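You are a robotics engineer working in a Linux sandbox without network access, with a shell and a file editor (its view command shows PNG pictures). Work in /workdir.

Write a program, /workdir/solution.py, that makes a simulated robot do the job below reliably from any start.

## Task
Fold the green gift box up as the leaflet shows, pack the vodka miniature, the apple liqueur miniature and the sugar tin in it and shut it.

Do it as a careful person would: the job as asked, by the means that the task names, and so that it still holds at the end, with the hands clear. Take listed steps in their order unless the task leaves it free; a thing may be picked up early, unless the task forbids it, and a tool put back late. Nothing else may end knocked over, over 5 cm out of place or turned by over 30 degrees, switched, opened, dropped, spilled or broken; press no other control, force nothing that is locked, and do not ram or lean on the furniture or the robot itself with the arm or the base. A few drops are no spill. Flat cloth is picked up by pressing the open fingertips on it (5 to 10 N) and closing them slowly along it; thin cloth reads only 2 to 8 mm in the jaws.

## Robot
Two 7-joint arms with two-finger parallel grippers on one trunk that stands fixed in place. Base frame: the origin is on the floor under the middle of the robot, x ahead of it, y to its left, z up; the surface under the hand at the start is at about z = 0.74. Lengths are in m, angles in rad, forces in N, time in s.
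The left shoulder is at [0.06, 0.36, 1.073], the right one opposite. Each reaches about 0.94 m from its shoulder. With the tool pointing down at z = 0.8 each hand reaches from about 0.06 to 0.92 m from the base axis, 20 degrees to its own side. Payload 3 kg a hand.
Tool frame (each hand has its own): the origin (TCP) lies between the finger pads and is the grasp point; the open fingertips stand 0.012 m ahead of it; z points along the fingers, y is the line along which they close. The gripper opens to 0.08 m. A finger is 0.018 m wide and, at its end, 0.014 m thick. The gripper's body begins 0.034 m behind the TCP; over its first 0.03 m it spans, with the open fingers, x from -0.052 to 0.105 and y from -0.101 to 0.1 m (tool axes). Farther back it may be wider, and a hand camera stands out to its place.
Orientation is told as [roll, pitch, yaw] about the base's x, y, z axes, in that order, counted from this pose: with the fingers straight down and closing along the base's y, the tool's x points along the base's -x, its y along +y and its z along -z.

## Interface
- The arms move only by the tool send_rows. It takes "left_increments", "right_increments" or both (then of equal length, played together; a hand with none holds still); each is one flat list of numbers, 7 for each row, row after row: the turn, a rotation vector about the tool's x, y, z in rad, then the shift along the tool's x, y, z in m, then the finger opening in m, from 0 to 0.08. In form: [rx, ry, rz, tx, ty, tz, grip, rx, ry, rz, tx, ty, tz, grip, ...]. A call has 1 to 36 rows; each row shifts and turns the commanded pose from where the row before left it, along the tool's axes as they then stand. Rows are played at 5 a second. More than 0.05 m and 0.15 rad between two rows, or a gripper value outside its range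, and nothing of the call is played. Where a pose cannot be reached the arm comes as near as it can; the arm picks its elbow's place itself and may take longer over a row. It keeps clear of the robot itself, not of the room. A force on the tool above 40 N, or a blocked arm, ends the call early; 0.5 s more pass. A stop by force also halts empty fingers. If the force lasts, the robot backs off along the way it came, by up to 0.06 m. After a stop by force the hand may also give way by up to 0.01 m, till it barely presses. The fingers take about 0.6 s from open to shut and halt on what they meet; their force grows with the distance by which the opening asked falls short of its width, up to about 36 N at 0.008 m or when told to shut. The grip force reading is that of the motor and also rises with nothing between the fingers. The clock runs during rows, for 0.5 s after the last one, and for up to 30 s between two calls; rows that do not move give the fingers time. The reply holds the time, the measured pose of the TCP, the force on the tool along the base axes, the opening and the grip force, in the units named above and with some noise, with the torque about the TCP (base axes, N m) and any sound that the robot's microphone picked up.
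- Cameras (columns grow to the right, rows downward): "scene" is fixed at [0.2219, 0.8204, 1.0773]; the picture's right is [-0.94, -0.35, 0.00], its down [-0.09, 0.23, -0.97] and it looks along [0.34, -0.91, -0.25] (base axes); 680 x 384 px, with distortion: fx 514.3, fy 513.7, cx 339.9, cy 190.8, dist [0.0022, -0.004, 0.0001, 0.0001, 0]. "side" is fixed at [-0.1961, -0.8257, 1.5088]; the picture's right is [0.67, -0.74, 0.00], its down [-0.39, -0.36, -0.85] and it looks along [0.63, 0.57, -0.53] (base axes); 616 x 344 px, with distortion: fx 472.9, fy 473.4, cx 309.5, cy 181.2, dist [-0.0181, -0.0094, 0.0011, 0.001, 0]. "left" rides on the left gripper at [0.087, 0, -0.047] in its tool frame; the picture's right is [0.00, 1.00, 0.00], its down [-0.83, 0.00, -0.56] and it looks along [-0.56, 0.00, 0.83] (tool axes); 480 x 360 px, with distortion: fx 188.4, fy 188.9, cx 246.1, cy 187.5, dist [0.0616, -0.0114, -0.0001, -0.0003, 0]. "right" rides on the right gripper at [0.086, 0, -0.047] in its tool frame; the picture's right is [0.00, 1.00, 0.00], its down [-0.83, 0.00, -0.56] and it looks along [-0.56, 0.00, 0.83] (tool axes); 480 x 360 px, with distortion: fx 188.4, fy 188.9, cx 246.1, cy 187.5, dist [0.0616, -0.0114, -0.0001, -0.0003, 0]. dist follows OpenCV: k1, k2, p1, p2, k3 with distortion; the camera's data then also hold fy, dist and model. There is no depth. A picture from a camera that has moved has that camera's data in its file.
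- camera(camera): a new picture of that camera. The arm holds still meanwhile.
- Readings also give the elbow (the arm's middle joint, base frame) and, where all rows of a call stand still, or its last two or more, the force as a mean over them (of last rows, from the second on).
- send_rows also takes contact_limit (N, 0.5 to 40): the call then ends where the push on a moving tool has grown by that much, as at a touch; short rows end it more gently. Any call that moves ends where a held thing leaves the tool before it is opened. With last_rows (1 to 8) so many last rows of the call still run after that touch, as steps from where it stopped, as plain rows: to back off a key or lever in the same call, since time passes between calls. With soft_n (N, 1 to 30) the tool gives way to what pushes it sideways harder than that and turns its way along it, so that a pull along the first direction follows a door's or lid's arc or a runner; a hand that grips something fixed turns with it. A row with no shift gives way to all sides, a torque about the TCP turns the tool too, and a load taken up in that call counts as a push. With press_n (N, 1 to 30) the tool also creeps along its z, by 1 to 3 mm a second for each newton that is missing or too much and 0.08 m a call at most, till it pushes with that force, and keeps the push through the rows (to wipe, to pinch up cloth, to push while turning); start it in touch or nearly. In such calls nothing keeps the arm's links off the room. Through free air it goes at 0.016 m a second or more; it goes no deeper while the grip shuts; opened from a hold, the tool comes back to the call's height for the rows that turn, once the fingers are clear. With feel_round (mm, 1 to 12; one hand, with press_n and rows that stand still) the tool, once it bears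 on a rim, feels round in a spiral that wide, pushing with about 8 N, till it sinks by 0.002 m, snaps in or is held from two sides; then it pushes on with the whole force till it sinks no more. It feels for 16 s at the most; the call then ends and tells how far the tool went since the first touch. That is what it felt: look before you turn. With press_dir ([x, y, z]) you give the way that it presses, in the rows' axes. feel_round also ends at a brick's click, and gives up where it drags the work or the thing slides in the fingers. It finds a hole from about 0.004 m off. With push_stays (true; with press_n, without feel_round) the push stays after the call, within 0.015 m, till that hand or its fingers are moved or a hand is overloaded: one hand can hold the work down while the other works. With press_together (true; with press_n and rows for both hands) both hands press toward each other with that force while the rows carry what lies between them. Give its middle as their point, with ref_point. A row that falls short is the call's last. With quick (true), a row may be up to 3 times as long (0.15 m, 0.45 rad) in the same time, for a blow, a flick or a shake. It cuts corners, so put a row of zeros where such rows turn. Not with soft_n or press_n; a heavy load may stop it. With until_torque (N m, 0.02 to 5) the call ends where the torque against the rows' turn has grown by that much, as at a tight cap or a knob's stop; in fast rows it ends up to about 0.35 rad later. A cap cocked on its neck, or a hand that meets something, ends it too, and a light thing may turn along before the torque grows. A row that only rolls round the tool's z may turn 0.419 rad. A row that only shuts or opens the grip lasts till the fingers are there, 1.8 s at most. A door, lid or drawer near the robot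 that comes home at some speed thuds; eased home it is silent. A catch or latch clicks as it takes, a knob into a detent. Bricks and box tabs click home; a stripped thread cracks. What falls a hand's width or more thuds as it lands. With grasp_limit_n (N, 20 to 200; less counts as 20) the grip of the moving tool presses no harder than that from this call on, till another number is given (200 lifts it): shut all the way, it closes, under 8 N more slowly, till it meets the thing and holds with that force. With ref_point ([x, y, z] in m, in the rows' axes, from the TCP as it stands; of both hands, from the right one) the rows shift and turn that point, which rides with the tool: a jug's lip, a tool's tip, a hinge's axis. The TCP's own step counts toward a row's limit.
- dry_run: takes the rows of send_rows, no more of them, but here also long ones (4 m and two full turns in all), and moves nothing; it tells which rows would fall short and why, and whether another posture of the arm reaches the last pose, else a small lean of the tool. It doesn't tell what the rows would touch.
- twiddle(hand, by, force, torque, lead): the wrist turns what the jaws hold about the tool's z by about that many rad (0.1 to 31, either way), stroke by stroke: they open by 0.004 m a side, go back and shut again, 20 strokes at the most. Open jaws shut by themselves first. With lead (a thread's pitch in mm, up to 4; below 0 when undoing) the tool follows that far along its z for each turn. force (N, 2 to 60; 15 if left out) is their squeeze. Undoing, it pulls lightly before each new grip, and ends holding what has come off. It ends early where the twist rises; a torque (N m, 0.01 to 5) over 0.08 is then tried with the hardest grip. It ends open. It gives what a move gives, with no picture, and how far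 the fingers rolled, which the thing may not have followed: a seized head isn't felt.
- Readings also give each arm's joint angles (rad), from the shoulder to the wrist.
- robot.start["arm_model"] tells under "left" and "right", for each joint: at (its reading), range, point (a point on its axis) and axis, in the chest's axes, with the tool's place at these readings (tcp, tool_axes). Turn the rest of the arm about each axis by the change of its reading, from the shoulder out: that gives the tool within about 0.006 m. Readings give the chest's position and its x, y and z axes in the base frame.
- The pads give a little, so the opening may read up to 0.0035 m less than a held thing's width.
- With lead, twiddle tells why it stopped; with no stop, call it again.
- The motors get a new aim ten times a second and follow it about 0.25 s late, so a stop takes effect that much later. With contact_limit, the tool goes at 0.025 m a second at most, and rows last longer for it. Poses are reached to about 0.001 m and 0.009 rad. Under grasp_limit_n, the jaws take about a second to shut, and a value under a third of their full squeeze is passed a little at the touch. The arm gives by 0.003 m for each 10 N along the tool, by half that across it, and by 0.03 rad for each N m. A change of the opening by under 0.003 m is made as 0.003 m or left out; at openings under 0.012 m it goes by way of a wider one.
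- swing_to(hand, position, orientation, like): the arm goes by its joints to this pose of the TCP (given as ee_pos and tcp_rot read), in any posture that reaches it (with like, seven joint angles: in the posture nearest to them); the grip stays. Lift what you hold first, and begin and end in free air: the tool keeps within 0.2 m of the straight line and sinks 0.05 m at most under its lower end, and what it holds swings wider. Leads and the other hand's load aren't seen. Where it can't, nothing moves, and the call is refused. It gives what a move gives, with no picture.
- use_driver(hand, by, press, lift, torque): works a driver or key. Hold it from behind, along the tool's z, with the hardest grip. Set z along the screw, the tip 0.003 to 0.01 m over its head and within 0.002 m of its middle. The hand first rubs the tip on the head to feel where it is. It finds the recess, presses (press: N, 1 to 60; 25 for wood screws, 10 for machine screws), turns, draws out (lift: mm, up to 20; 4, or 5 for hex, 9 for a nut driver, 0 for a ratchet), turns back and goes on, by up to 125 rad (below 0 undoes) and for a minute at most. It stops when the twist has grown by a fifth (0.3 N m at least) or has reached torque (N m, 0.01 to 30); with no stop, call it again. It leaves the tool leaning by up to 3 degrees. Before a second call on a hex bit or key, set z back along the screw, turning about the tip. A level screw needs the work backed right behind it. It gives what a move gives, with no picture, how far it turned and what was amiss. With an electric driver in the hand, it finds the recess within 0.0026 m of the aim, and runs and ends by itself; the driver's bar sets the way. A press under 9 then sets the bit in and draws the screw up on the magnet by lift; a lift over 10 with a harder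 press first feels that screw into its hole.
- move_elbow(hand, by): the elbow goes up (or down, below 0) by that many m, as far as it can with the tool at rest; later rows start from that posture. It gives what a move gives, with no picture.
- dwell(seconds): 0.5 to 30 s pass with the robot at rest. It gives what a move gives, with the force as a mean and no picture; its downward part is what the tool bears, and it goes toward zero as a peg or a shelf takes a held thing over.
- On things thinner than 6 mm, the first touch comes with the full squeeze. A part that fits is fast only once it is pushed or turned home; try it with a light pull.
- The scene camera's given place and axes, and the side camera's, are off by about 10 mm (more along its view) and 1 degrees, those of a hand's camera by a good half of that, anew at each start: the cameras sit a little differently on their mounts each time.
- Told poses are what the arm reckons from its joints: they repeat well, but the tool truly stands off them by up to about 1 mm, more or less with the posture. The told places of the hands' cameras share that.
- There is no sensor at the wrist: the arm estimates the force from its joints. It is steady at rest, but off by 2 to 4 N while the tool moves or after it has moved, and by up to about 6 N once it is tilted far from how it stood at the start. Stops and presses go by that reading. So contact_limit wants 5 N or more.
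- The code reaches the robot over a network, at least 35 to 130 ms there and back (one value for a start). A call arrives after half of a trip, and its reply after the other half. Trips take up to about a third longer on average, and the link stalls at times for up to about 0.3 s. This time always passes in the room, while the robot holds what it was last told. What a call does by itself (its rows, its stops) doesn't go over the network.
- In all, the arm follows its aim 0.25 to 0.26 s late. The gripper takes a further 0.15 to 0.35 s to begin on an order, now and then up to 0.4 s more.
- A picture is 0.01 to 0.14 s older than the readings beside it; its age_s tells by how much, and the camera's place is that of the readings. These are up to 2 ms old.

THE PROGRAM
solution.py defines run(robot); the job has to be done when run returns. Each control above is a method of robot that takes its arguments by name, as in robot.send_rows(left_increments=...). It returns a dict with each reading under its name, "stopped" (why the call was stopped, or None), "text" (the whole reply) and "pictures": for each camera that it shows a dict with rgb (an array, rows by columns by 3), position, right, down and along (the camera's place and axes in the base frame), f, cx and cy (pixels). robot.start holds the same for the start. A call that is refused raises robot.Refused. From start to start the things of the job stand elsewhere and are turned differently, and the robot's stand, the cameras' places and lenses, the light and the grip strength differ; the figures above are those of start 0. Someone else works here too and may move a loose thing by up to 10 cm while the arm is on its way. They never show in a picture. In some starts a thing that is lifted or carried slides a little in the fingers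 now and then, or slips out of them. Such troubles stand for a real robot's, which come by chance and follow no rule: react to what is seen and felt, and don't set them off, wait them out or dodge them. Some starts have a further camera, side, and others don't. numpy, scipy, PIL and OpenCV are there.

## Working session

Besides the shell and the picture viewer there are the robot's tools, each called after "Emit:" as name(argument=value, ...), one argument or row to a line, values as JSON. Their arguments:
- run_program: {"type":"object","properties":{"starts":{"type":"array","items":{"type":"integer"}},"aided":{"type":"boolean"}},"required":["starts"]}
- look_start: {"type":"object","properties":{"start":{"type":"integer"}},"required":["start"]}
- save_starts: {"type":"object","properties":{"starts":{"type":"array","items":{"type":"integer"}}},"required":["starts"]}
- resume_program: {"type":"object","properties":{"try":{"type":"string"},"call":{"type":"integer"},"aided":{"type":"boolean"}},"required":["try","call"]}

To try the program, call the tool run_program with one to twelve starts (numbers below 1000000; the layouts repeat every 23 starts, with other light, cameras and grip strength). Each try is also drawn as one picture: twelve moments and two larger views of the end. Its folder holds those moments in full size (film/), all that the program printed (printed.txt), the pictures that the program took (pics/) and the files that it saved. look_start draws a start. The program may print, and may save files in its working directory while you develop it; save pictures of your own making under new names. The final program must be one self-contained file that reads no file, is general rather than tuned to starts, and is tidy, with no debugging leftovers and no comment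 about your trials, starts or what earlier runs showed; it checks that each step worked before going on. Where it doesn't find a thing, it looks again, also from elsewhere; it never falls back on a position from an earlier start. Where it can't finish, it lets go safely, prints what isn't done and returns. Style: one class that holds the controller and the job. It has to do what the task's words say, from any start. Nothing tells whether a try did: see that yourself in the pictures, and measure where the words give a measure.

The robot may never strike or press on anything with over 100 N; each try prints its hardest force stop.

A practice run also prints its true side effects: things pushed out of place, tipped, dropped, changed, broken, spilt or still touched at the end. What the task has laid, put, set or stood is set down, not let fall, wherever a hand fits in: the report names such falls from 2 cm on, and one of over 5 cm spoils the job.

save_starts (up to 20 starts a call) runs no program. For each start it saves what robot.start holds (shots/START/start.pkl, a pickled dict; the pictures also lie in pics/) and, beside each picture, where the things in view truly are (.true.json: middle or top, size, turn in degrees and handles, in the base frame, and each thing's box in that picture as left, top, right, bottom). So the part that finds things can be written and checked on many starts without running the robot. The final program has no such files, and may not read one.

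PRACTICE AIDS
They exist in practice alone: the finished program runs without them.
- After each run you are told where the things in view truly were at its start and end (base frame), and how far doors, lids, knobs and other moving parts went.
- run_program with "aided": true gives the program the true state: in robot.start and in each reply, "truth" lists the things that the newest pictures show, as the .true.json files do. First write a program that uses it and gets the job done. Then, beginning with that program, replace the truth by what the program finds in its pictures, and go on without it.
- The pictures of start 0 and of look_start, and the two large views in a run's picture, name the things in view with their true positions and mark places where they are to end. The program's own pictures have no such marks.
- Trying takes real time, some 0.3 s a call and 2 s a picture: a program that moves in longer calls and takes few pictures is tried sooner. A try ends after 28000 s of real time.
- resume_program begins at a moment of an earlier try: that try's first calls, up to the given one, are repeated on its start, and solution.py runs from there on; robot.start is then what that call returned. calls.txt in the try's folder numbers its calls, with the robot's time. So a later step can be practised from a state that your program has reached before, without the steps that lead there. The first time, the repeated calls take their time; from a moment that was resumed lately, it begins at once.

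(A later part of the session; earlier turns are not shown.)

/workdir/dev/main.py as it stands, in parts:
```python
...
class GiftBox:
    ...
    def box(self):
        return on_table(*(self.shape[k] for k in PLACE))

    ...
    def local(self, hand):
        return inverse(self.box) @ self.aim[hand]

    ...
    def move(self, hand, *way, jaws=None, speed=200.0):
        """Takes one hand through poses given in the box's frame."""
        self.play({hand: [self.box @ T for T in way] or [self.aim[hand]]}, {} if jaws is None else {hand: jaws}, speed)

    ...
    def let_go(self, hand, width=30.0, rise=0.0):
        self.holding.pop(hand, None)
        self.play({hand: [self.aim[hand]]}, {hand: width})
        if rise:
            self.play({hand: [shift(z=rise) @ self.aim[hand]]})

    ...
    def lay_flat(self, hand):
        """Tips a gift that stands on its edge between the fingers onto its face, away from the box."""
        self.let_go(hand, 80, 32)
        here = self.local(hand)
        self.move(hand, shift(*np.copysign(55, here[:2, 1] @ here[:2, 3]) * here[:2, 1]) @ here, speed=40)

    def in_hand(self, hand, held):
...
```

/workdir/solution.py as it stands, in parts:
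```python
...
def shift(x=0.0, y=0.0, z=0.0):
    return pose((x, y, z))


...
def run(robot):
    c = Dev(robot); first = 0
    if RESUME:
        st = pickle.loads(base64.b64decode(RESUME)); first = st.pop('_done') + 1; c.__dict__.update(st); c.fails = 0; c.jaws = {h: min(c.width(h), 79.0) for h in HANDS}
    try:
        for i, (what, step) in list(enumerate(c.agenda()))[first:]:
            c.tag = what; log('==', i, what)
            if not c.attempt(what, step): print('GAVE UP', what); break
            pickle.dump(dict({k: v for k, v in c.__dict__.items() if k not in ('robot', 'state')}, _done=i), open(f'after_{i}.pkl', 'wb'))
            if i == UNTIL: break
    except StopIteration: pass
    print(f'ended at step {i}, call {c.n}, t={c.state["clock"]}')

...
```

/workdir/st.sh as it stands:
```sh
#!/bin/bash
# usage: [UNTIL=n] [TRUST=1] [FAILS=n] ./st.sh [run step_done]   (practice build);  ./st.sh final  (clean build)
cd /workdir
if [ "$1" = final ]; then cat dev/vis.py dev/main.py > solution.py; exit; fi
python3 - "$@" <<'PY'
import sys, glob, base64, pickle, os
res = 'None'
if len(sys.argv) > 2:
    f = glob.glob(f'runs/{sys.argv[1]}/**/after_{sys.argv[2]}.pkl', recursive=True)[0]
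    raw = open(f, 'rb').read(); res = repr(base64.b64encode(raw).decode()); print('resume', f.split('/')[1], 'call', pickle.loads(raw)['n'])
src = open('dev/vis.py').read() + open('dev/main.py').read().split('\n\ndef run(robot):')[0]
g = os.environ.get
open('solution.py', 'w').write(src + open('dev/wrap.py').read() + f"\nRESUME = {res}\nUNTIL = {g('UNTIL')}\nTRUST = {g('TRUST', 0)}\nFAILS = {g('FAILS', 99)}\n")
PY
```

Emit:
resume_program(
  try="106_start39977",
  call=371,
  aided=true,
)

```text
start 39977: the program ran to its end; ended at 941 s after 134 calls; force stops 0; side effects: none; picture: runs/107_start39977/film.png
truly, at the start (base frame, m): green gift box middle [0.383, -0.113, 0.741], turned -93.0 degrees; vodka miniature middle [0.303, -0.418, 0.75], turned 75.0 degrees; green gift box inside top [0.387, -0.114, 0.743], turned -93.0 degrees; apple liqueur miniature middle [0.514, -0.389, 0.75], turned 63.0 degrees; sugar tin middle [0.583, 0.087, 0.749], turned -23.0 degrees; green gift box left lid wing middle [0.573, -0.007, 0.741], turned to 0.0 degrees (shut 90.0, open 0.0); green gift box tuck flap middle [0.655, -0.126, 0.741], turned to -0.0 degrees (shut 90.0, open 0.0); green gift box lid middle [0.567, -0.122, 0.741], turned to -0.0 degrees (shut 90.0, open 0.0); green gift box left back ear middle [0.48, 0.01, 0.741], turned to 0.0 degrees (shut 90.0, open 0.0); gift box leaflet middle [0.817, -0.247, 0.873], turned -93.0 degrees; green gift box right inner wall middle [0.373, -0.317, 0.741], turned to 0.0 degrees (shut 90.0, open 0.0); green gift box back wall middle [0.476, -0.118, 0.741], turned to -0.0 degrees (shut 90.0, open 0.0); green gift box right wall top middle [0.375, -0.283, 0.741], turned to 0.0 degrees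 (shut 90.0, open 0.0); green gift box right outer wall middle [0.376, -0.248, 0.741], turned to 0.0 degrees (shut 90.0, open 0.0); green gift box right lid wing middle [0.563, -0.237, 0.741], turned to 0.0 degrees (shut 90.0, open 0.0); green gift box right front ear middle [0.285, -0.236, 0.741], turned to -0.0 degrees (shut 90.0, open 0.0)
truly, at the end (base frame, m): green gift box middle [0.456, 0.177, 0.741], turned -86.0 degrees; vodka miniature middle [0.459, -0.234, 0.761], turned 165.0 degrees; green gift box inside top [0.46, 0.177, 0.743], turned -86.0 degrees; apple liqueur miniature middle [0.514, -0.389, 0.75], turned 63.0 degrees; sugar tin middle [0.622, 0.319, 0.749], turned -23.0 degrees; gift box leaflet middle [0.817, -0.247, 0.873], turned -93.0 degrees; green gift box right lid wing middle [0.528, 0.066, 0.865], turned to 0.0 degrees (shut 90.0, open 0.0); green gift box right wall top middle [0.463, 0.077, 0.805], turned to 88.6 degrees (shut 90.0, open 0.0); green gift box right outer wall middle [0.463, 0.074, 0.773], turned to 89.6 degrees (shut 90.0, open 0.0); green gift box left lid wing middle [0.511, 0.297, 0.865], turned to 1.3 degrees (shut 90.0, open 0.0); green gift box right front ear middle [0.429, 0.075, 0.772], turned to 89.5 degrees (shut 90.0, open 0.0); green gift box right back ear middle [0.497, 0.08, 0.772], turned to 89.5 degrees (shut 90.0, open 0.0); green gift box right inner wall middle [0.463, 0.081, 0.774], turned to 90.8 degrees (shut 90.0, open 0.0); green gift box left wall top middle [0.449, 0.277, 0.805], turned to 87.5 degrees (shut 90.0, open 0.0); green gift box tuck flap middle [0.521, 0.182, 0.952], turned to 0.0 degrees (shut 90.0, open 0.0); green gift box left back ear middle [0.483, 0.279, 0.772], turned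 to 89.5 degrees (shut 90.0, open 0.0)
truly, parts that move: green gift box left lid wing turns from 90 (shut) to 0 (open) degrees: 0 at the start, 0 to 8.1 on the way, 1.3 at the end; green gift box tuck flap turns from 90 (shut) to 0 (open) degrees: -0 at the start, -0 to -0 on the way, 0 at the end; green gift box lid turns from 90 (shut) to 0 (open) degrees: -0 at the start, -1 to 5.2 on the way, -0.6 at the end; green gift box left back ear turns from 90 (shut) to 0 (open) degrees: 0 at the start, 0 to 147.3 on the way, 89.5 at the end; green gift box right inner wall turns from 90 (shut) to 0 (open) degrees: 0 at the start, 0 to 114.4 on the way, 90.8 at the end; green gift box back wall turns from 90 (shut) to 0 (open) degrees: -0 at the start, -0 to 92.8 on the way, 89.4 at the end; green gift box right wall top turns from 90 (shut) to 0 (open) degrees: 0 at the start, 0 to 99.4 on the way, 88.6 at the end; green gift box right outer wall turns from 90 (shut) to 0 (open) degrees: 0 at the start, 0 to 90.4 on the way, 89.6 at the end
Could not pack the vodka miniature: the vodka miniature is not between the fingers
  (call 103)
Could not pack the vodka miniature: the vodka miniature is not between the fingers
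  (call 122)
Could not pack the vodka miniature: the vodka miniature is not between the fingers
  (call 143)
Could not pack the vodka miniature: the vodka miniature is not between the fingers
  (call 162)
Could not pack the vodka miniature: the vodka miniature is not between the fingers
  (call 181)
Could not pack the vodka miniature: the vodka miniature is not between the fingers
  (call 200)
GAVE UP pack the vodka miniature
ended at step 8, call 201, t=941.0
```

```bash
cd /workdir && cp dev/solution_v11.py solution.py; f=$(find runs/107_start39977 -name log.txt); awk '/slide_box/,0' $f | sed -n '5,12p;17,48p' | sed 's/put_in\///; s/  */ /g' | cut -c1-150
```

```text
#80 draw_out/slide_box l [-98. -0. 50.] w=49.9 F=[-1 -1 -1] r [294. -65. 380.] w=79.7 F=[ 2 -2 1] 
#81 draw_out/slide_box/pinch l [-98. -0. 50.] w=9.6 F=[-1 -1 -1] r [294. -65. 380.] w=79.7 F=[ 3 -2 1] 
#82 draw_out/slide_box l [-210. 0. 51.] w=9.6 F=[0 0 0] r [294. -65. 380.] w=79.7 F=[ 2 -2 1] 
#83 draw_out/slide_box/let_go l [-99. 0. 51.] w=49.4 F=[0 0 0] r [405. -65. 380.] w=79.7 F=[ 2 -2 1] 
#84 draw_out/slide_box/let_go l [-98. -0. 131.] w=49.4 F=[ 0 0 -1] r [405. -65. 380.] w=79.7 F=[ 1 -3 1] 
#86 LOOK draw_out/slide_box/look 0.76 0.1s d=[0.7 1.7 0.1]
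#87 overview/fly/swing l [-98. -1. 131.] w=49.4 F=[ 0 -1 1] r [405. -65. 380.] w=79.7 F=[ 1 -3 1] 
#88 seek/overview/fly l [-98. -0. 331.] w=49.4 F=[-1 0 0] r [405. -65. 380.] w=79.7 F=[ 1 -3 1] 
#94 come_over/fly/swing l [-416. 72. 330.] w=79.4 F=[-2 1 -1] r [240. -4. 329.] w=79.7 F=[1 0 0] 
#95 pack/pick l [-416. 73. 330.] w=79.4 F=[-1 -3 -1] r [239. -4. 198.] w=79.7 F=[ 1 -1 2] 
#96 SPOT vodka (array([485.4, -56.4]), -72) (array([459., -56., 761.]), -170.0, 90)
#97 pack/pick l [-416. 73. 330.] w=79.4 F=[-1 0 -1] r [237. 6. 88.] w=79.7 F=[ 1 -1 1] 
#98 SPOT vodka (array([485.6, -56.9]), -75) (array([459., -56., 761.]), -170.0, 90)
#99 pack/pick l [-416. 73. 330.] w=79.4 F=[0 0 0] r [238. 6. 17.] w=63.8 F=[0 0 1] 
#100 pick/pinch l [-416. 73. 330.] w=79.4 F=[0 0 0] r [238. 6. 18.] w=19.9 F=[0 1 1] 
#101 pick/lay_flat/let_go l [-416. 73. 330.] w=79.4 F=[0 0 0] r [238. 6. 18.] w=79.7 F=[0 0 1] 
#102 pick/lay_flat/let_go l [-416. 73. 330.] w=79.4 F=[0 0 0] r [238. 6. 49.] w=79.7 F=[ 0 -1 0] 
#103 pick/lay_flat l [-416. 73. 330.] w=79.4 F=[-1 -2 -1] r [292. 18. 50.] w=79.7 F=[ 1 -1 0] 
#104 back_off/back_off l [-416. 73. 330.] w=79.4 F=[ 0 -1 -2] r [292. 17. 150.] w=79.7 F=[-1 -1 1] 
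#105 seek/overview/fly l [-416. 73. 330.] w=79.4 F=[1 1 0] r [292. 17. 330.] w=79.7 F=[ 1 -1 0] 
#106 overview/fly/swing l [-416. 73. 330.] w=79.4 F=[1 0 0] r [368. -12. 340.] w=79.7 F=[ 1 -1 0] 
#107 overview/fly/swing l [-10. 14. 340.] w=79.4 F=[-1 1 -1] r [368. -12. 340.] w=79.7 F=[ 1 -1 1] 
#109 SPOT vodka (array([468.6, -93. ]), 94) (array([465., -86., 761.]), -175.0, 90)
#111 LOOK pack/look 0.80 0.1s d=[0.1 0.4 0.3]
#112 come_over/fly/swing l [-416. 74. 330.] w=79.4 F=[0 1 0] r [367. -13. 340.] w=79.7 F=[ 0 -1 0] 
#113 come_over/fly/swing l [-416. 75. 330.] w=79.4 F=[0 0 0] r [271. -1. 330.] w=79.7 F=[1 0 0] 
#114 pack/pick l [-415. 75. 330.] w=79.4 F=[ 0 -1 0] r [270. -1. 198.] w=79.7 F=[ 0 -1 1] 
#115 SPOT vodka (array([491.8, -89.5]), -76) (array([465., -86., 761.]), -175.0, 90)
#116 pack/pick l [-416. 75. 330.] w=79.4 F=[ 0 -1 -1] r [270. 10. 88.] w=79.7 F=[ 2 -1 -1] 
#117 SPOT vodka (array([491.3, -90.8]), -83) (array([465., -86., 761.]), -175.0, 90)
#118 pack/pick l [-416. 75. 330.] w=79.4 F=[ 0 -1 0] r [270. 10. 18.] w=63.6 F=[ 1 -1 1] 
#119 pick/pinch l [-416. 75. 330.] w=79.4 F=[ 0 -1 0] r [270. 10. 18.] w=20.2 F=[ 1 -1 1] 
#120 pick/lay_flat/let_go l [-416. 75. 330.] w=79.4 F=[ 0 -1 0] r [271. 10. 18.] w=79.7 F=[0 0 0] 
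#121 pick/lay_flat/let_go l [-416. 75. 330.] w=79.4 F=[ 0 -2 0] r [271. 10. 50.] w=79.7 F=[2 0 0] 
#122 pick/lay_flat l [-416. 75. 330.] w=79.4 F=[ 1 -1 -1] r [325. 13. 50.] w=79.7 F=[2 0 0] 
#123 back_off/back_off l [-416. 75. 330.] w=79.4 F=[ 0 0 -1] r [326. 13. 150.] w=79.7 F=[-1 -1 1] 
#124 seek/overview/fly l [-416. 75. 330.] w=79.4 F=[-2 -2 -1] r [326. 12. 330.] w=79.7 F=[ 0 -2 0] 
#125 overview/fly/swing l [-416. 75. 330.] w=79.4 F=[ 1 -1 0] r [503. 67. 340.] w=79.7 F=[ 2 -3 1] 
#126 overview/fly/swing l [-135. 114. 341.] w=79.4 F=[-2 0 -1] r [503. 67. 340.] w=79.7 F=[ 1 -3 1] 
#128 SPOT vodka (array([ 467.5, -118.8]), 75) (array([ 468., -117., 761.]), -180.0, 90)
```

```bash
cd /workdir && python3 - <<'E'
s=open('dev/main.py').read()
a='''        """Tips a gift that stands on its edge between the fingers onto its face, away from the box."""
        self.let_go(hand, 80, 32)
        here = self.local(hand)
        self.move(hand, shift(*np.copysign(55, here[:2, 1] @ here[:2, 3]) * here[:2, 1]) @ here, speed=40)
'''
b='''        """Tips a gift that stands on its edge between the fingers away from the box. The pad rises with the face that it pushes."""
        self.let_go(hand, 80, 22)
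        here = self.local(hand)
        away = np.copysign(1, here[:2, 1] @ here[:2, 3]) * here[:2, 1]
        self.move(hand, *[shift(*far * away, up) @ here for far, up in ((28, 0), (46, 13), (58, 16))], speed=40)
'''
assert s.count(a)==1; open('dev/main.py','w').write(s.replace(a,b))
E
FAILS=2 ./st.sh fake39977 7 && sed -i 's/c.__dict__.update(st); c.fails = 0/c.__dict__.update(st); c.fails = 0; c.jaws = {h: min(c.width(h), 79.0) for h in HANDS}/' solution.py
```

```text
resume fake39977 call 67
```

Emit:
resume_program(
  try="106_start39977",
  call=371,
  aided=true,
)

```text
start 39977: the program ran to its end; ended at 846 s after 77 calls; force stops 0; side effects: mini vodka is still touched; picture: runs/108_start39977/film.png
truly, at the start (base frame, m): green gift box middle [0.383, -0.113, 0.741], turned -93.0 degrees; vodka miniature middle [0.303, -0.418, 0.75], turned 75.0 degrees; green gift box inside top [0.387, -0.114, 0.743], turned -93.0 degrees; apple liqueur miniature middle [0.514, -0.389, 0.75], turned 63.0 degrees; sugar tin middle [0.583, 0.087, 0.749], turned -23.0 degrees; green gift box left lid wing middle [0.573, -0.007, 0.741], turned to 0.0 degrees (shut 90.0, open 0.0); green gift box tuck flap middle [0.655, -0.126, 0.741], turned to -0.0 degrees (shut 90.0, open 0.0); green gift box lid middle [0.567, -0.122, 0.741], turned to -0.0 degrees (shut 90.0, open 0.0); green gift box left back ear middle [0.48, 0.01, 0.741], turned to 0.0 degrees (shut 90.0, open 0.0); gift box leaflet middle [0.817, -0.247, 0.873], turned -93.0 degrees; green gift box right inner wall middle [0.373, -0.317, 0.741], turned to 0.0 degrees (shut 90.0, open 0.0); green gift box back wall middle [0.476, -0.118, 0.741], turned to -0.0 degrees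 (shut 90.0, open 0.0); green gift box right wall top middle [0.375, -0.283, 0.741], turned to 0.0 degrees (shut 90.0, open 0.0); green gift box right outer wall middle [0.376, -0.248, 0.741], turned to 0.0 degrees (shut 90.0, open 0.0); green gift box right lid wing middle [0.563, -0.237, 0.741], turned to 0.0 degrees (shut 90.0, open 0.0); green gift box right front ear middle [0.285, -0.236, 0.741], turned to -0.0 degrees (shut 90.0, open 0.0)
truly, at the end (base frame, m): green gift box middle [0.455, 0.178, 0.741], turned -86.0 degrees; vodka miniature middle [0.475, -0.114, 0.763], turned -75.0 degrees; green gift box inside top [0.459, 0.178, 0.743], turned -86.0 degrees; apple liqueur miniature middle [0.514, -0.389, 0.75], turned 63.0 degrees; sugar tin middle [0.622, 0.319, 0.749], turned -23.0 degrees; green gift box right lid wing middle [0.527, 0.068, 0.865], turned to 0.0 degrees (shut 90.0, open 0.0); green gift box right outer wall middle [0.463, 0.075, 0.773], turned to 89.6 degrees (shut 90.0, open 0.0); green gift box right inner wall middle [0.463, 0.082, 0.774], turned to 90.8 degrees (shut 90.0, open 0.0); gift box leaflet middle [0.817, -0.247, 0.873], turned -93.0 degrees; green gift box back wall middle [0.517, 0.183, 0.773], turned to 89.4 degrees (shut 90.0, open 0.0); green gift box lid middle [0.519, 0.183, 0.864], turned to -0.6 degrees (shut 90.0, open 0.0); green gift box front wall middle [0.394, 0.174, 0.773], turned to 90.0 degrees (shut 90.0, open 0.0); green gift box tuck flap middle [0.521, 0.183, 0.952], turned to 0.0 degrees (shut 90.0, open 0.0); green gift box left lid wing middle [0.51, 0.298, 0.865], turned to 1.3 degrees (shut 90.0, open 0.0); green gift box left wall top middle [0.448, 0.278, 0.805], turned to 87.5 degrees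 (shut 90.0, open 0.0); green gift box left inner wall middle [0.448, 0.274, 0.774], turned to 91.8 degrees (shut 90.0, open 0.0)
truly, parts that move: green gift box left lid wing turns from 90 (shut) to 0 (open) degrees: 0 at the start, 0 to 1.3 on the way, 1.3 at the end; green gift box tuck flap turns from 90 (shut) to 0 (open) degrees: -0 at the start, -0 to -0 on the way, 0 at the end; green gift box lid turns from 90 (shut) to 0 (open) degrees: -0 at the start, -0.6 to -0 on the way, -0.6 at the end; green gift box left back ear turns from 90 (shut) to 0 (open) degrees: 0 at the start, 0 to 89.5 on the way, 89.5 at the end; green gift box right inner wall turns from 90 (shut) to 0 (open) degrees: 0 at the start, 0 to 90.8 on the way, 90.8 at the end; green gift box back wall turns from 90 (shut) to 0 (open) degrees: -0 at the start, -0 to 89.4 on the way, 89.4 at the end; green gift box right wall top turns from 90 (shut) to 0 (open) degrees: 0 at the start, 0 to 88.6 on the way, 88.6 at the end; green gift box right outer wall turns from 90 (shut) to 0 (open) degrees: 0 at the start, 0 to 89.6 on the way, 89.6 at the end
Could not pack the vodka miniature: the vodka miniature is not between the fingers
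  (call 103)
Could not pack the vodka miniature: the vodka miniature is not between the fingers
  (call 122)
Could not pack the vodka miniature: the vodka miniature is not between the fingers
  (call 141)
ended at step 8, call 144, t=846.1
```

```bash
cd /workdir; ls; ls dev; cat st.sh; md5sum solution.py dev/solution_v11.py; ls runs | tail -5; f=$(find runs/108_start39977 -name log.txt); echo $f; tail -60 $f
```

```text
at.sh
dev
exp.sh
mk.sh
pics
runs
shots
solution.py
st.sh
start0
v
crops.py
data.py
dry.py
dry2.py
e1.py
e10.py
e11.py
e12.py
e13.py
e14.py
e15.py
e16.py
e17.py
e18.py
e19.py
e2.py
e20.py
e21.py
e22.py
e23.py
e24.py
e3.py
e4.py
e5.py
e6.py
e7.py
e8.py
e9.py
ed.py
errs.py
fake.py
geo.py
gifteval.py
gm.py
lay.py
lib0.py
lookeval.py
main.py
main_v1.py
main_v10.py
main_v11.py
main_v2.py
main_v3.py
main_v4.py
main_v5.py
main_v6.py
main_v7.py
main_v8.py
main_v9.py
moves.py
ov.py
p1.py
p2.py
pc.py
plan.py
rect_hand.py
room.py
rooms
rooms.py
s1.py
s2.py
s3.py
s4.py
show.py
slots.py
solution_076.py
solution_085.py
solution_v10.py
solution_v11.py
solution_v9.py
sw.py
tableeval.py
tools.py
top.py
tr.py
unused.py
upt.py
vis.py
vis_v4.py
vis_v5.py
vis_v6.py
vis_v7.py
vis_v8.py
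vis_v9.py
w0.py
w1.py
w2.py
w3.py
why.py
wrap.py
wrap_v3.py
x1.py
x2.py
x3.py
x4.py
y1.py
y2.py
y3.py
y4.py
y5.py
y6.py
z1.py
z2.py
z3.py
z4.py
z5.py
#!/bin/bash
# usage: [UNTIL=n] [TRUST=1] [FAILS=n] ./st.sh [run step_done]   (practice build);  ./st.sh final  (clean build)
cd /workdir
if [ "$1" = final ]; then cat dev/vis.py dev/main.py > solution.py; exit; fi
python3 - "$@" <<'PY'
import sys, glob, base64, pickle, os
res = 'None'
if len(sys.argv) > 2:
    f = glob.glob(f'runs/{sys.argv[1]}/**/after_{sys.argv[2]}.pkl', recursive=True)[0]
    raw = open(f, 'rb').read(); res = repr(base64.b64encode(raw).decode()); print('resume', f.split('/')[1], 'call', pickle.loads(raw)['n'])
src = open('dev/vis.py').read() + open('dev/main.py').read().split('\n\ndef run(robot):')[0]
g = os.environ.get
open('solution.py', 'w').write(src + open('dev/wrap.py').read() + f"\nRESUME = {res}\nUNTIL = {g('UNTIL')}\nTRUST = {g('TRUST', 0)}\nFAILS = {g('FAILS', 99)}\n")
PY
3808d644f233a78a006e7c4003bc02b3  solution.py
f8f6207c19c9e617d49d79c0255dafa2  dev/solution_v11.py
106_start508
106_start509
107_start39977
108_start39977
fake39977
runs/108_start39977/log.txt
#75 draw_out/slide_box/come_in l [-290.  -10.  380.] w=79.9 F=[ 0 -2  1] r [294. -65. 380.] w=79.7 F=[ 2 -1  1] 
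#76 slide_box/come_in/swing l [-290.    0.  170.] w=79.9 F=[-1  0 -1] r [294. -65. 380.] w=79.7 F=[ 2 -2  1] 
#77 draw_out/slide_box/come_in l [-99.  -0. 131.] w=49.9 F=[-1 -1 -2] r [294. -65. 380.] w=79.7 F=[ 2 -1  1] 
#79 LOOK draw_out/slide_box/look 0.66 0.1s d=[1.  0.5 0. ]
#80 put_in/draw_out/slide_box l [-98.  -0.  50.] w=49.9 F=[-1  0  0] r [294. -65. 380.] w=79.7 F=[ 2 -2  1] 
#81 draw_out/slide_box/pinch l [-98.  -0.  50.] w=9.6 F=[-1  0  0] r [294. -65. 380.] w=79.7 F=[ 2 -2  1] 
#82 put_in/draw_out/slide_box l [-211.   -0.   50.] w=9.6 F=[ 0 -1 -1] r [294. -65. 380.] w=79.7 F=[ 2 -2  0] 
#83 draw_out/slide_box/let_go l [-98.  -0.  50.] w=49.4 F=[ 0 -1 -1] r [407. -65. 380.] w=79.7 F=[ 2 -2  0] 
#84 draw_out/slide_box/let_go l [-99.  -0. 131.] w=49.4 F=[ 0 -1  0] r [406. -65. 380.] w=79.7 F=[ 2 -2  0] 
#86 LOOK draw_out/slide_box/look 0.74 0.1s d=[1.2 1.3 0.1]
#87 overview/fly/swing l [-99.  -0. 130.] w=49.4 F=[-1 -1 -2] r [406. -65. 380.] w=79.7 F=[ 2 -1  0] 
#88 seek/overview/fly l [-99.  -0. 330.] w=49.4 F=[-1  0 -2] r [406. -65. 380.] w=79.7 F=[ 1 -2  1] 
#89 overview/fly/swing l [-53. -33. 380.] w=49.4 F=[ 0 -1 -1] r [406. -66. 380.] w=79.7 F=[ 1 -2  0] 
#90 draw_out/seek/overview l [-53. -33. 380.] w=79.4 F=[ 0  1 -1] r [406. -65. 380.] w=79.7 F=[ 1 -2  0] 
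#92 SPOT vodka (array([461.6, -60.9]), 98) (array([459., -56., 761.]), -170.0, 90)
#93 come_over/fly/swing l [-416.   73.  330.] w=79.4 F=[ 0 -1  0] r [406. -65. 380.] w=79.7 F=[ 2 -1  0] 
#94 come_over/fly/swing l [-416.   73.  330.] w=79.4 F=[-2  0 -1] r [239.  -6. 330.] w=79.7 F=[1 0 1] 
#95 pack/put_in/pick l [-416.   74.  330.] w=79.4 F=[-1 -1 -2] r [239.  -6. 198.] w=79.7 F=[ 2 -2  2] 
#96 SPOT vodka (array([486.6, -56.2]), -70) (array([459., -56., 761.]), -170.0, 90)
#97 pack/put_in/pick l [-416.   74.  330.] w=79.4 F=[-1 -1  0] r [239.   7.  88.] w=79.7 F=[ 1 -1  0] 
#98 SPOT vodka (array([484.9, -55.9]), -74) (array([459., -56., 761.]), -170.0, 90)
#99 pack/put_in/pick l [-415.   74.  330.] w=79.4 F=[-1 -1 -2] r [238.   5.  18.] w=63.8 F=[0 0 0] 
#100 put_in/pick/pinch l [-415.   74.  330.] w=79.4 F=[-1 -1 -1] r [238.   6.  18.] w=19.9 F=[ 2 -1  1] 
#101 pick/lay_flat/let_go l [-415.   74.  330.] w=79.4 F=[-1 -1 -1] r [238.   6.  18.] w=79.7 F=[ 2 -1  1] 
#102 pick/lay_flat/let_go l [-415.   74.  330.] w=79.4 F=[-1 -1 -1] r [238.   6.  40.] w=79.7 F=[ 0 -1 -1] 
#103 put_in/pick/lay_flat l [-415.   74.  330.] w=79.4 F=[ 0  1 -2] r [295.  18.  56.] w=79.7 F=[ 1 -1  0] 
#104 back_off/back_off l [-415.   74.  330.] w=79.4 F=[-1 -1  1] r [295.  18. 150.] w=79.7 F=[0 0 0] 
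#105 seek/overview/fly l [-415.   74.  330.] w=79.4 F=[0 0 0] r [295.  17. 330.] w=79.7 F=[ 1 -1  0] 
#106 overview/fly/swing l [-415.   74.  330.] w=79.4 F=[ 0  0 -2] r [369. -13. 340.] w=79.7 F=[ 1 -1  0] 
#107 overview/fly/swing l [ -9.  14. 340.] w=79.4 F=[-1 -1  0] r [370. -13. 340.] w=79.7 F=[ 1 -2  1] 
#109 SPOT vodka (array([466.4, -81.1]), 103) (array([464., -74., 761.]), -166.0, 90)
#111 LOOK pack/look 0.76 0.1s d=[ 0.1 -0.   0.2]
#112 come_over/fly/swing l [-416.   77.  331.] w=79.4 F=[ 0 -2  0] r [368. -13. 340.] w=79.7 F=[ 0 -1  0] 
#113 come_over/fly/swing l [-415.   77.  330.] w=79.4 F=[-1  0  0] r [258.  -3. 330.] w=79.7 F=[ 1 -1  1] 
#114 pack/put_in/pick l [-415.   77.  330.] w=79.4 F=[ 0 -1  0] r [258.  -2. 198.] w=79.7 F=[0 0 1] 
#115 SPOT vodka (array([488.9, -74.6]), -70) (array([464., -74., 761.]), -166.0, 90)
#116 pack/put_in/pick l [-415.   77.  330.] w=79.4 F=[-1  0  0] r [256.   9.  88.] w=79.7 F=[ 1 -2  0] 
#117 SPOT vodka (array([491. , -73.4]), -72) (array([464., -74., 761.]), -166.0, 90)
#118 pack/put_in/pick l [-415.   77.  330.] w=79.4 F=[ 0 -1  0] r [254.  11.  17.] w=63.6 F=[ 1 -1  0] 
#119 put_in/pick/pinch l [-415.   77.  330.] w=79.4 F=[ 0 -1  0] r [254.  11.  18.] w=19.9 F=[ 1 -1  0] 
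#120 pick/lay_flat/let_go l [-415.   77.  330.] w=79.4 F=[ 0 -1  0] r [254.  11.  18.] w=79.7 F=[ 1 -1  0] 
#121 pick/lay_flat/let_go l [-415.   77.  330.] w=79.4 F=[0 0 1] r [255.  11.  39.] w=79.7 F=[ 0 -1  0] 
#122 put_in/pick/lay_flat l [-415.   77.  330.] w=79.4 F=[-2 -1 -1] r [311.  25.  56.] w=79.7 F=[ 0 -2  1] 
#123 back_off/back_off l [-415.   76.  330.] w=79.4 F=[-1 -1 -1] r [311.  25. 149.] w=79.7 F=[ 0 -1 -1] 
#124 seek/overview/fly l [-415.   76.  330.] w=79.4 F=[ 0 -2  0] r [311.  24. 330.] w=79.7 F=[ 1 -2  0] 
#125 overview/fly/swing l [-415.   77.  330.] w=79.4 F=[ 0 -2 -1] r [505.  68. 340.] w=79.7 F=[ 2 -2  0] 
#126 overview/fly/swing l [-134.  115.  340.] w=79.4 F=[ 0 -2  0] r [505.  67. 340.] w=79.7 F=[ 2 -2  0] 
#128 SPOT vodka (array([ 465.8, -104.1]), 107) (array([468., -89., 761.]), -165.0, 90)
#130 LOOK pack/look 0.58 0.2s d=[1.4 0.2 0.2]
#131 come_over/fly/swing l [-416.   74.  330.] w=79.4 F=[0 1 0] r [504.  66. 340.] w=79.7 F=[ 3 -2 -1] 
#132 come_over/fly/swing l [-416.   74.  330.] w=79.4 F=[0 0 0] r [281.  -6. 330.] w=79.7 F=[ 0 -1  1] 
#133 pack/put_in/pick l [-416.   75.  330.] w=79.4 F=[-1  0  0] r [281.  -6. 198.] w=79.7 F=[0 0 1] 
#134 SPOT vodka (array([493.8, -86.6]), -65) (array([468., -89., 761.]), -165.0, 90)
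#135 pack/put_in/pick l [-416.   75.  330.] w=79.4 F=[-1 -1 -1] r [269.  12.  88.] w=79.7 F=[ 0 -1  1] 
#136 SPOT vodka (array([495.3, -86.7]), -70) (array([468., -89., 761.]), -165.0, 90)
#137 pack/put_in/pick l [-416.   75.  330.] w=79.4 F=[0 0 0] r [268.  13.  18.] w=63.6 F=[ 0 -1  1] 
#138 put_in/pick/pinch l [-416.   75.  330.] w=79.4 F=[0 0 0] r [269.  13.  18.] w=20.2 F=[ 0 -1  1] 
#139 pick/lay_flat/let_go l [-416.   75.  330.] w=79.4 F=[0 0 0] r [269.  13.  18.] w=79.9 F=[ 0 -1  1] 
#140 pick/lay_flat/let_go l [-416.   75.  330.] w=79.4 F=[ 0 -1  0] r [268.  13.  40.] w=79.9 F=[ 1 -1  0] 
#141 put_in/pick/lay_flat l [-416.   75.  330.] w=79.4 F=[0 0 0] r [325.  29.  56.] w=79.9 F=[ 1 -1  1] 
```

```bash
cd /workdir; diff dev/main_v11.py dev/main.py; wc dev/main.py dev/vis.py
```

```text
89c89
<         self.clicks = self.setbacks = 0
---
>         self.clicks = self.setbacks = self.slid = 0
665c665,670
<         self.pinch(hand, name, GIFTS[name].form.width)
---
>         try:
>             self.pinch(hand, name, GIFTS[name].form.width)
>         except Trouble:
>             if 15 < self.width(hand) < 25:
>                 self.lay_flat(hand)
>             raise
668a674,680
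>     def lay_flat(self, hand):
>         """Tips a gift that stands on its edge between the fingers away from the box. The pad rises with the face that it pushes."""
>         self.let_go(hand, 80, 22)
>         here = self.local(hand)
>         away = np.copysign(1, here[:2, 1] @ here[:2, 3]) * here[:2, 1]
>         self.move(hand, *[shift(*far * away, up) @ here for far, up in ((28, 0), (46, 13), (58, 16))], speed=40)
> 
689c701,702
<         """Slides a gift that lies too near the box for any grip off to the side, under the corner of a fingertip."""
---
>         """Slides a gift that lies too near the box for any grip off to the side, under the corner of a fingertip.
>         Where not even that fits, the box makes way."""
691,696c704,714
<         presses = [pose((6, -6 * s, top - 3.5), outward(1, 20) @ rx(4 * s), (9, 14 * s, 12)) for s in SIDES]
<         hand, press = self.come_over(name, [pose((0, 0, 0), rz(yaw)) @ T for T in presses for yaw in range(0, 360, 10)], 0)
<         start = inverse(self.box) @ self.gifts[name] @ press
<         self.move(hand, shift(z=35) @ start, jaws=0)
<         self.touch_down(hand, self.box @ start)
<         self.move(hand, shift(x=np.sign(start[0, 3]) * 235 - start[0, 3]) @ self.local(hand), speed=50)
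---
>         presses = [pose((0, 0, 0), rz(yaw)) @ pose((6, -6 * s, top - 3.5), outward(1, 20) @ rx(4 * s), (9, 14 * s, 12))
>                    for s in SIDES for yaw in range(0, 360, 10)]
>         x = self.in_box(name)[:, 0].mean()
>         if self.best_hold(name, presses, 0)[0] > 20 and 105 < abs(x) < 215:
>             self.slide_box(x - np.copysign(235, x))
>         else:
>             hand, press = self.come_over(name, presses, 0)
>             start = inverse(self.box) @ self.gifts[name] @ press
>             self.move(hand, shift(z=35) @ start, jaws=0)
>             self.touch_down(hand, self.box @ start)
>             self.move(hand, shift(x=np.sign(start[0, 3]) * 235 - start[0, 3]) @ self.local(hand), speed=50)
698a717,730
>     def slide_box(self, by):
>         """Slides the box along its length, by the side that goes ahead."""
>         side = int(np.sign(by))
>         hand = hand_of(side)
>         self.come_in(side, astride(side, 0, 130), jaws=50)
>         self.look()
>         self.move(hand, astride(side, 0, 90), astride(side, 0, 50), speed=80)
>         self.pinch(hand, f'{hand} side', 10)
>         self.move(hand, shift(x=by) @ self.local(hand), speed=60)
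>         self.shape['x'], self.shape['y'], _ = moved(self.box, (by, 0, 0))
>         self.slid += by
>         self.let_go(hand, 50, 80)
>         self.look()
> 
730,731c762,767
<         if self.packed(name):
<             return
---
>         if not self.packed(name):
>             self.put_in(name)
>         if self.slid:
>             self.slide_box(-self.slid)
> 
>     def put_in(self, name):
  933  5474 46973 dev/main.py
  630  4060 30097 dev/vis.py
 1563  9534 77070 total
```

```bash
cd /workdir; cp dev/solution_v11.py solution.py; sed -n 1,330p dev/main.py
```

```text
# ---------------------------------------------------------------------- hand poses, in the box's frame unless said otherwise

def watching(side):
    return pose((side * 225, -10, 170), outward(side, 18))


def corner(side, x, y, z):
    """The shut fingers, leaning outward, with the inner edge of their tips at this place."""
    return pose((side * x, y, z), outward(side, 25), (-9, 0, 12))


def front_grip(side, x, z=51.5):
    return pose((side * x, -61.6, z), outward(side))


def front_edge(side, x, angle, radius, below):
    """Jaws 44 mm apart, with the back of one fingertip this far below the front wall's middle plane."""
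    c, s = polar(angle)
    return pose((side * x, -61.6 - radius * c - below * s, 1.5 + radius * s - below * c), outward(side), (0, -side * 36, 12))


def scoop(x, z, lean, y=190.0, roll=0.0):
    """The open jaws, leaning to the left, with the tip of the lower pad at this place."""
    return pose((-x, y, z), rx(roll) @ ry(-lean) @ ALONG, (0, 40, 12))


def wing_grip(wall, out=0.0):
    return panel_poses({'back': wall, 'lid': -3, 'left wing': 8})['left wing'] @ pose((-122 - out, 195, 1.5), ry(-90) @ ALONG)


def fingertips_on(place, axes):
    """The shut fingers with these axes, their tips touching a place on a panel from its outside."""
    return pose(place[:3, 3] - place[:3, 2] * (np.abs(place[:3, 2] @ axes[:, :2]) @ (9, 14)), axes, (0, 0, 12))


def behind_back_ear(side, wall, angle):
    """The hand keeps clear of the wing, and its fingertips end near the ear's foot, where they do not push the wall over."""
    yaw, lean, roll, radius, height = (np.interp(angle, (-10, 15, 55, 95, 145), values) for values in (
        (0, 5, 45, 45, 50), (23, 27, 26, 20, 20), (6, 2, 0, 0, 0), (58, 53, 46, 45, 45), (46, 36, 28, 20, 18)))
    ear = hand_of(side) + ' back ear'
    place = panel_poses({'back': wall, ear: angle})[ear] @ shift(side * (100 + radius), 61.6 + height)
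    return raised(fingertips_on(place, rz(-side * yaw) @ rx(roll) @ outward(side, lean)), 27)


def ear_grip(wall, ear, out=0.0):
    grip = pose((-100, 97.6, 43.5), rx(-60) @ ALONG, (0, 0, out))
    return hinge((0, 61.6, 1.5), rx(wall)) @ hinge((-100, 0, 1.5), ry(ear - 90)) @ grip


def astride(side, lean, z=37.0):
    """The jaws on both faces of a rolled side."""
    return pose((side * 98.5, 0, z), ry(side * lean) @ ALONG)


def on_inner_wall(wall, top, along):
    """A point on the outside of the inner wall, with the outer wall and both top creases at these angles."""
    inner = polar(wall + 2 * top)
    return (103.4, 1.5) + 62.9 * polar(wall) + 6.8 * polar(wall + top) + along * inner + 1.5 * np.array([inner[1], -inner[0]])


def grips_on(name, leaning):
    """The grips on a gift in its own frame, each with its lowest fingertip corner just off the table or higher."""
    leans = product((0, -13, 13), (0, -20, 20)) if leaning else [(0, 0)]
    grips = [grip @ pose((0, 0, 0), rx(roll) @ ry(pitch)) for roll, pitch in leans for grip in GIFTS[name].form.grips]
    return [raised(grip, np.abs(grip[2, :3]) @ (9, 46, 13)) for grip in grips]


KEPT = 0.6  # the share of a fold that a crease keeps once it has been held for some seconds
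LOOKOUTS = ((420, 230, 380, 14), (470, 190, 340, 0), (560, 320, 340, 20), (440, 420, 340, 25))


def rows_between(A, B):
    return max(apart(A, B) / 45, np.linalg.norm(twist(A, B)) / 0.135)


class Trouble(Exception):
    pass


class GiftBox:
    def __init__(self, robot):
        self.robot = robot
        self.state = dict(robot.start)
        self.aim = {h: self.measured(h) for h in HANDS}
        self.jaws = {h: 80.0 for h in HANDS}
        self.holding = {}
        self.clicks = self.setbacks = self.slid = 0
        self.shape, self.loose = {}, []
        self.table = self.leaflet = None
        self.whites, self.gifts = {}, {}

    @property
    def box(self):
        return on_table(*(self.shape[k] for k in PLACE))

    # ------------------------------------------------------------------ control

    def call(self, control, **args):
        try:
            reply = getattr(self.robot, control)(**args)
        except self.robot.Refused as refusal:
            raise Trouble(str(refusal))
        self.state.update(reply)
        self.clicks += reply.get('text', '').count('click')
        return reply

    def measured(self, hand):
        axes = Rotation.from_euler('xyz', self.state[hand + '_tcp_rot']).as_matrix() @ DOWN
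        return pose(np.array(self.state[hand + '_ee_pos']) * 1e3, axes)

    def width(self, hand):
        return self.state[hand + '_grip_width'] * 1e3

    def local(self, hand):
        return inverse(self.box) @ self.aim[hand]

    def play(self, ways, jaws=None, speed=200.0, **options):
        """Takes the hands through their poses (base frame) together, easing in and out."""
        count = max(len(way) for way in ways.values())
        ways = {h: [self.aim[h]] + way + way[-1:] * (count - len(way)) for h, way in ways.items()}
        widths = {h: np.broadcast_to((jaws or {}).get(h, self.jaws[h]), count) for h in ways}
        length = [max(rows_between(w[i], w[i + 1]) for w in ways.values()) for i in range(count)]
        rows = []
        for i in range(count):
            before, after, marks = sum(length[:i]), sum(length[i + 1:]), [0.0]
            while len(marks) == 1 or marks[-1] < length[i] - 1e-9:
                starting = np.sqrt(0.44 * (before + marks[-1])) + 0.16
                ending = max(np.sqrt(0.44 * (length[i] - marks[-1] + after)) - 0.22, 0.06)
                marks.append(marks[-1] + min(speed / 225, 1.0, starting, ending))
            rows += [{h: (eased(h, blend(w[i], w[i + 1], m / marks[-1])), widths[h][i]) for h, w in ways.items()} for m in marks[1:]]
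        while rows:
            rows = rows[self.send(rows[:36], **options):]

    def send(self, rows, **options):
        """Plays one call's rows and returns how many of them are done. A row on the way may fall short, the last one hardly."""
        args = {h + '_increments': [] for h in rows[0]}
        for row in rows:
            for h, (T, width) in row.items():
                T = blend(self.aim[h], T, 1.1 / max(rows_between(self.aim[h], T), 1.1))
                step = self.aim[h][:3, :3].T @ (T[:3, 3] - self.aim[h][:3, 3])
                args[h + '_increments'] += [float(v) for v in (*twist(self.aim[h], T), *step / 1e3, width / 1e3)]
                self.aim[h], self.jaws[h] = T, width
        reply = self.call('send_rows', **args, **options)
        why, short = reply['stopped'], re.search(r'out of reach.*?row (\d+)', reply['text'])
        for h in HANDS:  # an arm that stays further off its aim than its load explains goes on from where it is
            if why or short or apart(self.measured(h), self.aim[h], 100) > 5 + 0.7 * np.linalg.norm(self.state[h + '_ft_force']):
                self.aim[h] = self.measured(h)
        if why:
            brushed = re.search(r'row (\d+) \((\w+) hand\).*left the tool', why)
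            if not brushed or brushed[2] in self.holding:
                raise Trouble(why)
            return max(int(brushed[1]) - 1, 1)
        if short and int(short[1]) < len(rows):
            return int(short[1])
        if any(apart(self.measured(h), T) > 15 for h, (T, _) in rows[-1].items()):
            raise Trouble('a pose was out of reach')
        return len(rows)

    def move(self, hand, *way, jaws=None, speed=200.0):
        """Takes one hand through poses given in the box's frame."""
        self.play({hand: [self.box @ T for T in way] or [self.aim[hand]]}, {} if jaws is None else {hand: jaws}, speed)

    def swing(self, hand, T):
        """Goes to a pose in free air. The elbow turns away from the other arm, or up if the hand is to lie flat.
        A large change of posture is made in stages, so that the hand keeps to the straight line."""
        start, joints = self.aim[hand], np.array(self.state[hand + '_joint angles'])
        elbow_out = (-0.8, 1.1, 1.15, 2.3, -1.35, 0.65, 0.9 - np.radians(inward_yaw(hand, T)))
        change = (elbow_out if T[2, 2] < -0.6 else (-1.5, 0.3, 1.4, 2.5, 1.1, 0.8, -1.0)) - joints
        for share in (1 / 3, 2 / 3, 1) if abs(change[4]) > 1.6 else (1,):
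            via = eased(hand, blend(start, T, share))
            rpy = Rotation.from_matrix(via[:3, :3] @ DOWN).as_euler('xyz')
            try:
                reply = self.call('swing_to', hand=hand, position=(via[:3, 3] / 1e3).tolist(), orientation=rpy.tolist(),
                                  like=(joints + share * change).tolist())
            except Trouble:
                return self.play({hand: [T]})
            if reply['stopped']:
                raise Trouble(reply['stopped'])
            self.aim[hand] = via

    def fly(self, hand, T):
        """Rises above everything on the table and swings to a pose up there."""
        if self.aim[hand][2, 3] < TABLE + 320:
            self.play({hand: [raised(self.aim[hand], TABLE + 330)]})
        self.swing(hand, raised(T, TABLE + 330))

    def come_in(self, side, T, jaws=None):
        """Steps aside from the box, turns the hand there and comes back from that side to a pose in free air."""
        hand, here, aside = hand_of(side), self.local(hand_of(side)), (side * 290, np.clip(T[1, 3], -10, 80))
        self.move(hand, raised(here, 150), pose((side * 290, np.clip(here[1, 3], -10, 80), max(here[2, 3], 170)), here[:3, :3]))
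        self.swing(hand, self.box @ pose((*aside, max(T[2, 3], 170)), T[:3, :3]))
        self.move(hand, raised(T, 150), T, jaws=jaws)

    def pinch(self, hand, name, thickness=3.0):
        self.move(hand, jaws=0)
        self.holding[hand] = name
        self.check_grip(hand, thickness)

    def check_grip(self, hand, thickness):
        if abs(self.width(hand) - thickness) > 1.5 + thickness / 10:
            raise Trouble(f'the {self.holding[hand]} is not between the fingers')

    def touch_down(self, hand, T):
        """Goes slowly to a pose, or as far as the first touch."""
        with suppress(Trouble):
            self.play({hand: [T]}, speed=25, contact_limit=12.0)

    def let_go(self, hand, width=30.0, rise=0.0):
        self.holding.pop(hand, None)
        self.play({hand: [self.aim[hand]]}, {hand: width})
        if rise:
            self.play({hand: [shift(z=rise) @ self.aim[hand]]})

    def wait(self, seconds):
        why = self.call('dwell', seconds=float(seconds))['stopped']
        if why:
            raise Trouble(why)

    def back_off(self):
        """Sets down what the hands carry, lets go of everything and draws them out of the work, last the one that steadies the box."""
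        if any(name in GIFTS for name in self.holding.values()):
            self.call('dwell', seconds=1.0)  # jaws that have lost a gift take a moment to shut
        self.aim = {h: self.measured(h) for h in HANDS}
        for hand in sorted(HANDS[::-1], key=lambda hand: self.holding.get(hand) == 'front wall'):
            if self.holding.get(hand) in GIFTS and self.width(hand) > 15:
                self.touch_down(hand, shift(z=TABLE + 15 - self.aim[hand][2, 3]) @ self.aim[hand])
            with suppress(Trouble):
                if self.width(hand) > self.jaws[hand] + 1 or hand in self.holding:
                    self.let_go(hand, min(self.width(hand) + 20, 80))
                if self.aim[hand][2, 3] < TABLE + 260:
                    out = self.aim[hand] @ shift(z=-60)
                    self.play({hand: [out, raised(out, TABLE + 150)]}, speed=120)

    # ------------------------------------------------------------------ looking

    def views(self, *hands):
        pictures = {h: self.call('camera', camera=h)['pictures'][h] for h in hands or HANDS}
        return [make_view(h, picture, {g: (self.measured(g), self.width(g)) for g in HANDS}) for h, picture in pictures.items()]

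    def overview(self, number=0):
        """Looks at the whole table with both hands, from another place after each setback."""
        x, y, z, lean = LOOKOUTS[(number + self.setbacks) % len(LOOKOUTS)]
        for side in sorted(SIDES, key=lambda side: -side * self.aim[hand_of(side)][1, 3]):
            self.fly(hand_of(side), pose((x, -side * y, TABLE + z), ry(lean) @ DOWN))
        if min(self.jaws.values()) < 80:
            self.play({h: [self.aim[h]] for h in HANDS}, dict.fromkeys(HANDS, 80))
        return self.views()

    def look(self, *changed, views=None):
        """Brings the box's place and creases up to date. Returns how far the box has moved."""
        self.loose += [name for name in changed if name not in self.loose]
        result, before = track(views or self.views(), self.shape, self.loose, changed), self.box
        if result.share < 0.4:
            raise Trouble('the box is not clearly seen')
        self.shape = result.shape
        return apart(before, self.box, 100)

    def angle(self, name):
        return self.shape.get(name, 0.0)

    def panel(self, name, **angles):
        """A panel's pose in the box's frame, with some creases at other angles than they have now."""
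        return panel_poses({**self.shape, **angles})[name]

    def hover(self, poses, jaws=None):
        """Brings the hands to poses near the box, and follows it if it is no longer where it was."""
        for _ in range(3):
            self.play({h: [self.box @ T] for h, T in poses.items()}, jaws)
            if self.look() < 12:
                return
        raise Trouble('the box does not stay in its place')

    def watch(self, *changed):
        for side in SIDES:
            if hand_of(side) not in self.holding:
                self.come_in(side, shift(z=110 if side > 0 and 'lid' in changed else 0) @ watching(side), jaws=80)
        try:
            self.look(*changed)
        except Trouble:
            self.look(*changed, views=self.overview())
            raise

    def spot(self, name, views, z=0.0):
        found = find_gift(GIFTS[name], views, self.shape, self.table, self.whites, z)
        if found is not None:
            self.gifts[name] = found
        return found is not None

    def seek(self, name):
        if not any(self.spot(name, self.overview(number)) for number in range(len(LOOKOUTS))):
            raise Trouble(f'the {name} is nowhere to be seen')

    def survey(self):
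        """Finds everything on the table, and calibrates both hand cameras on the flat blank."""
        views = self.overview() + self.overview(1)
        shape = search_box(views, {})
        hub = (placed(shape)[0] @ HUB)[:3, 3]
        for x, y, z, yaw, lean in ((-70, 150, 150, 0, 0), (0, 190, 130, 90, 15), (0, 110, 70, 90, 0)):
            self.play({hand_of(side): [pose(hub + (x, -side * y, z), rz(side * yaw) @ ry(-lean) @ DOWN)] for side in SIDES})
            views += self.views()
        self.shape, share, _ = calibrate(views, shape)
        if share < 0.65:
            raise Trouble('the blank is not clearly seen')
        self.table = find_table(views[:2], self.shape)
        self.whites = {h: table_colour([view for view in views if view['name'] == h], self.shape, self.table) for h in HANDS}
        self.leaflet = find_leaflet(views[:4], self.shape, self.whites)
        for name in GIFTS:
            if not self.spot(name, views[:4]):
                self.seek(name)

    # ------------------------------------------------------------------ laying the blank out

    def hub(self):
        return np.array([*(self.box @ HUB)[:2, 3], self.shape['yaw']])

    def drag_to(self, goal):
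        """Slides and turns the flat blank under one fingertip corner of each hand."""
        def fingers(place, z):
            return {hand_of(side): on_table(*place) @ pose((side * 100, 0, z), outward(side, 10) @ rx(10), (9, 14, 12)) for side in SIDES}

        for _ in range(12):
            start = self.hub()
            to_go = np.r_[goal[:2] - start[:2], wrap(goal[2] - start[2])]
            if np.linalg.norm(to_go[:2]) < 7 and abs(to_go[2]) < 2.5:
                return
            stroke = to_go / max(np.ceil(abs(to_go[2]) / 36), 1)
            first = np.r_[start[:2], -90 - stroke[2] / 2]
            for hand, T in fingers(first, 90).items():
```

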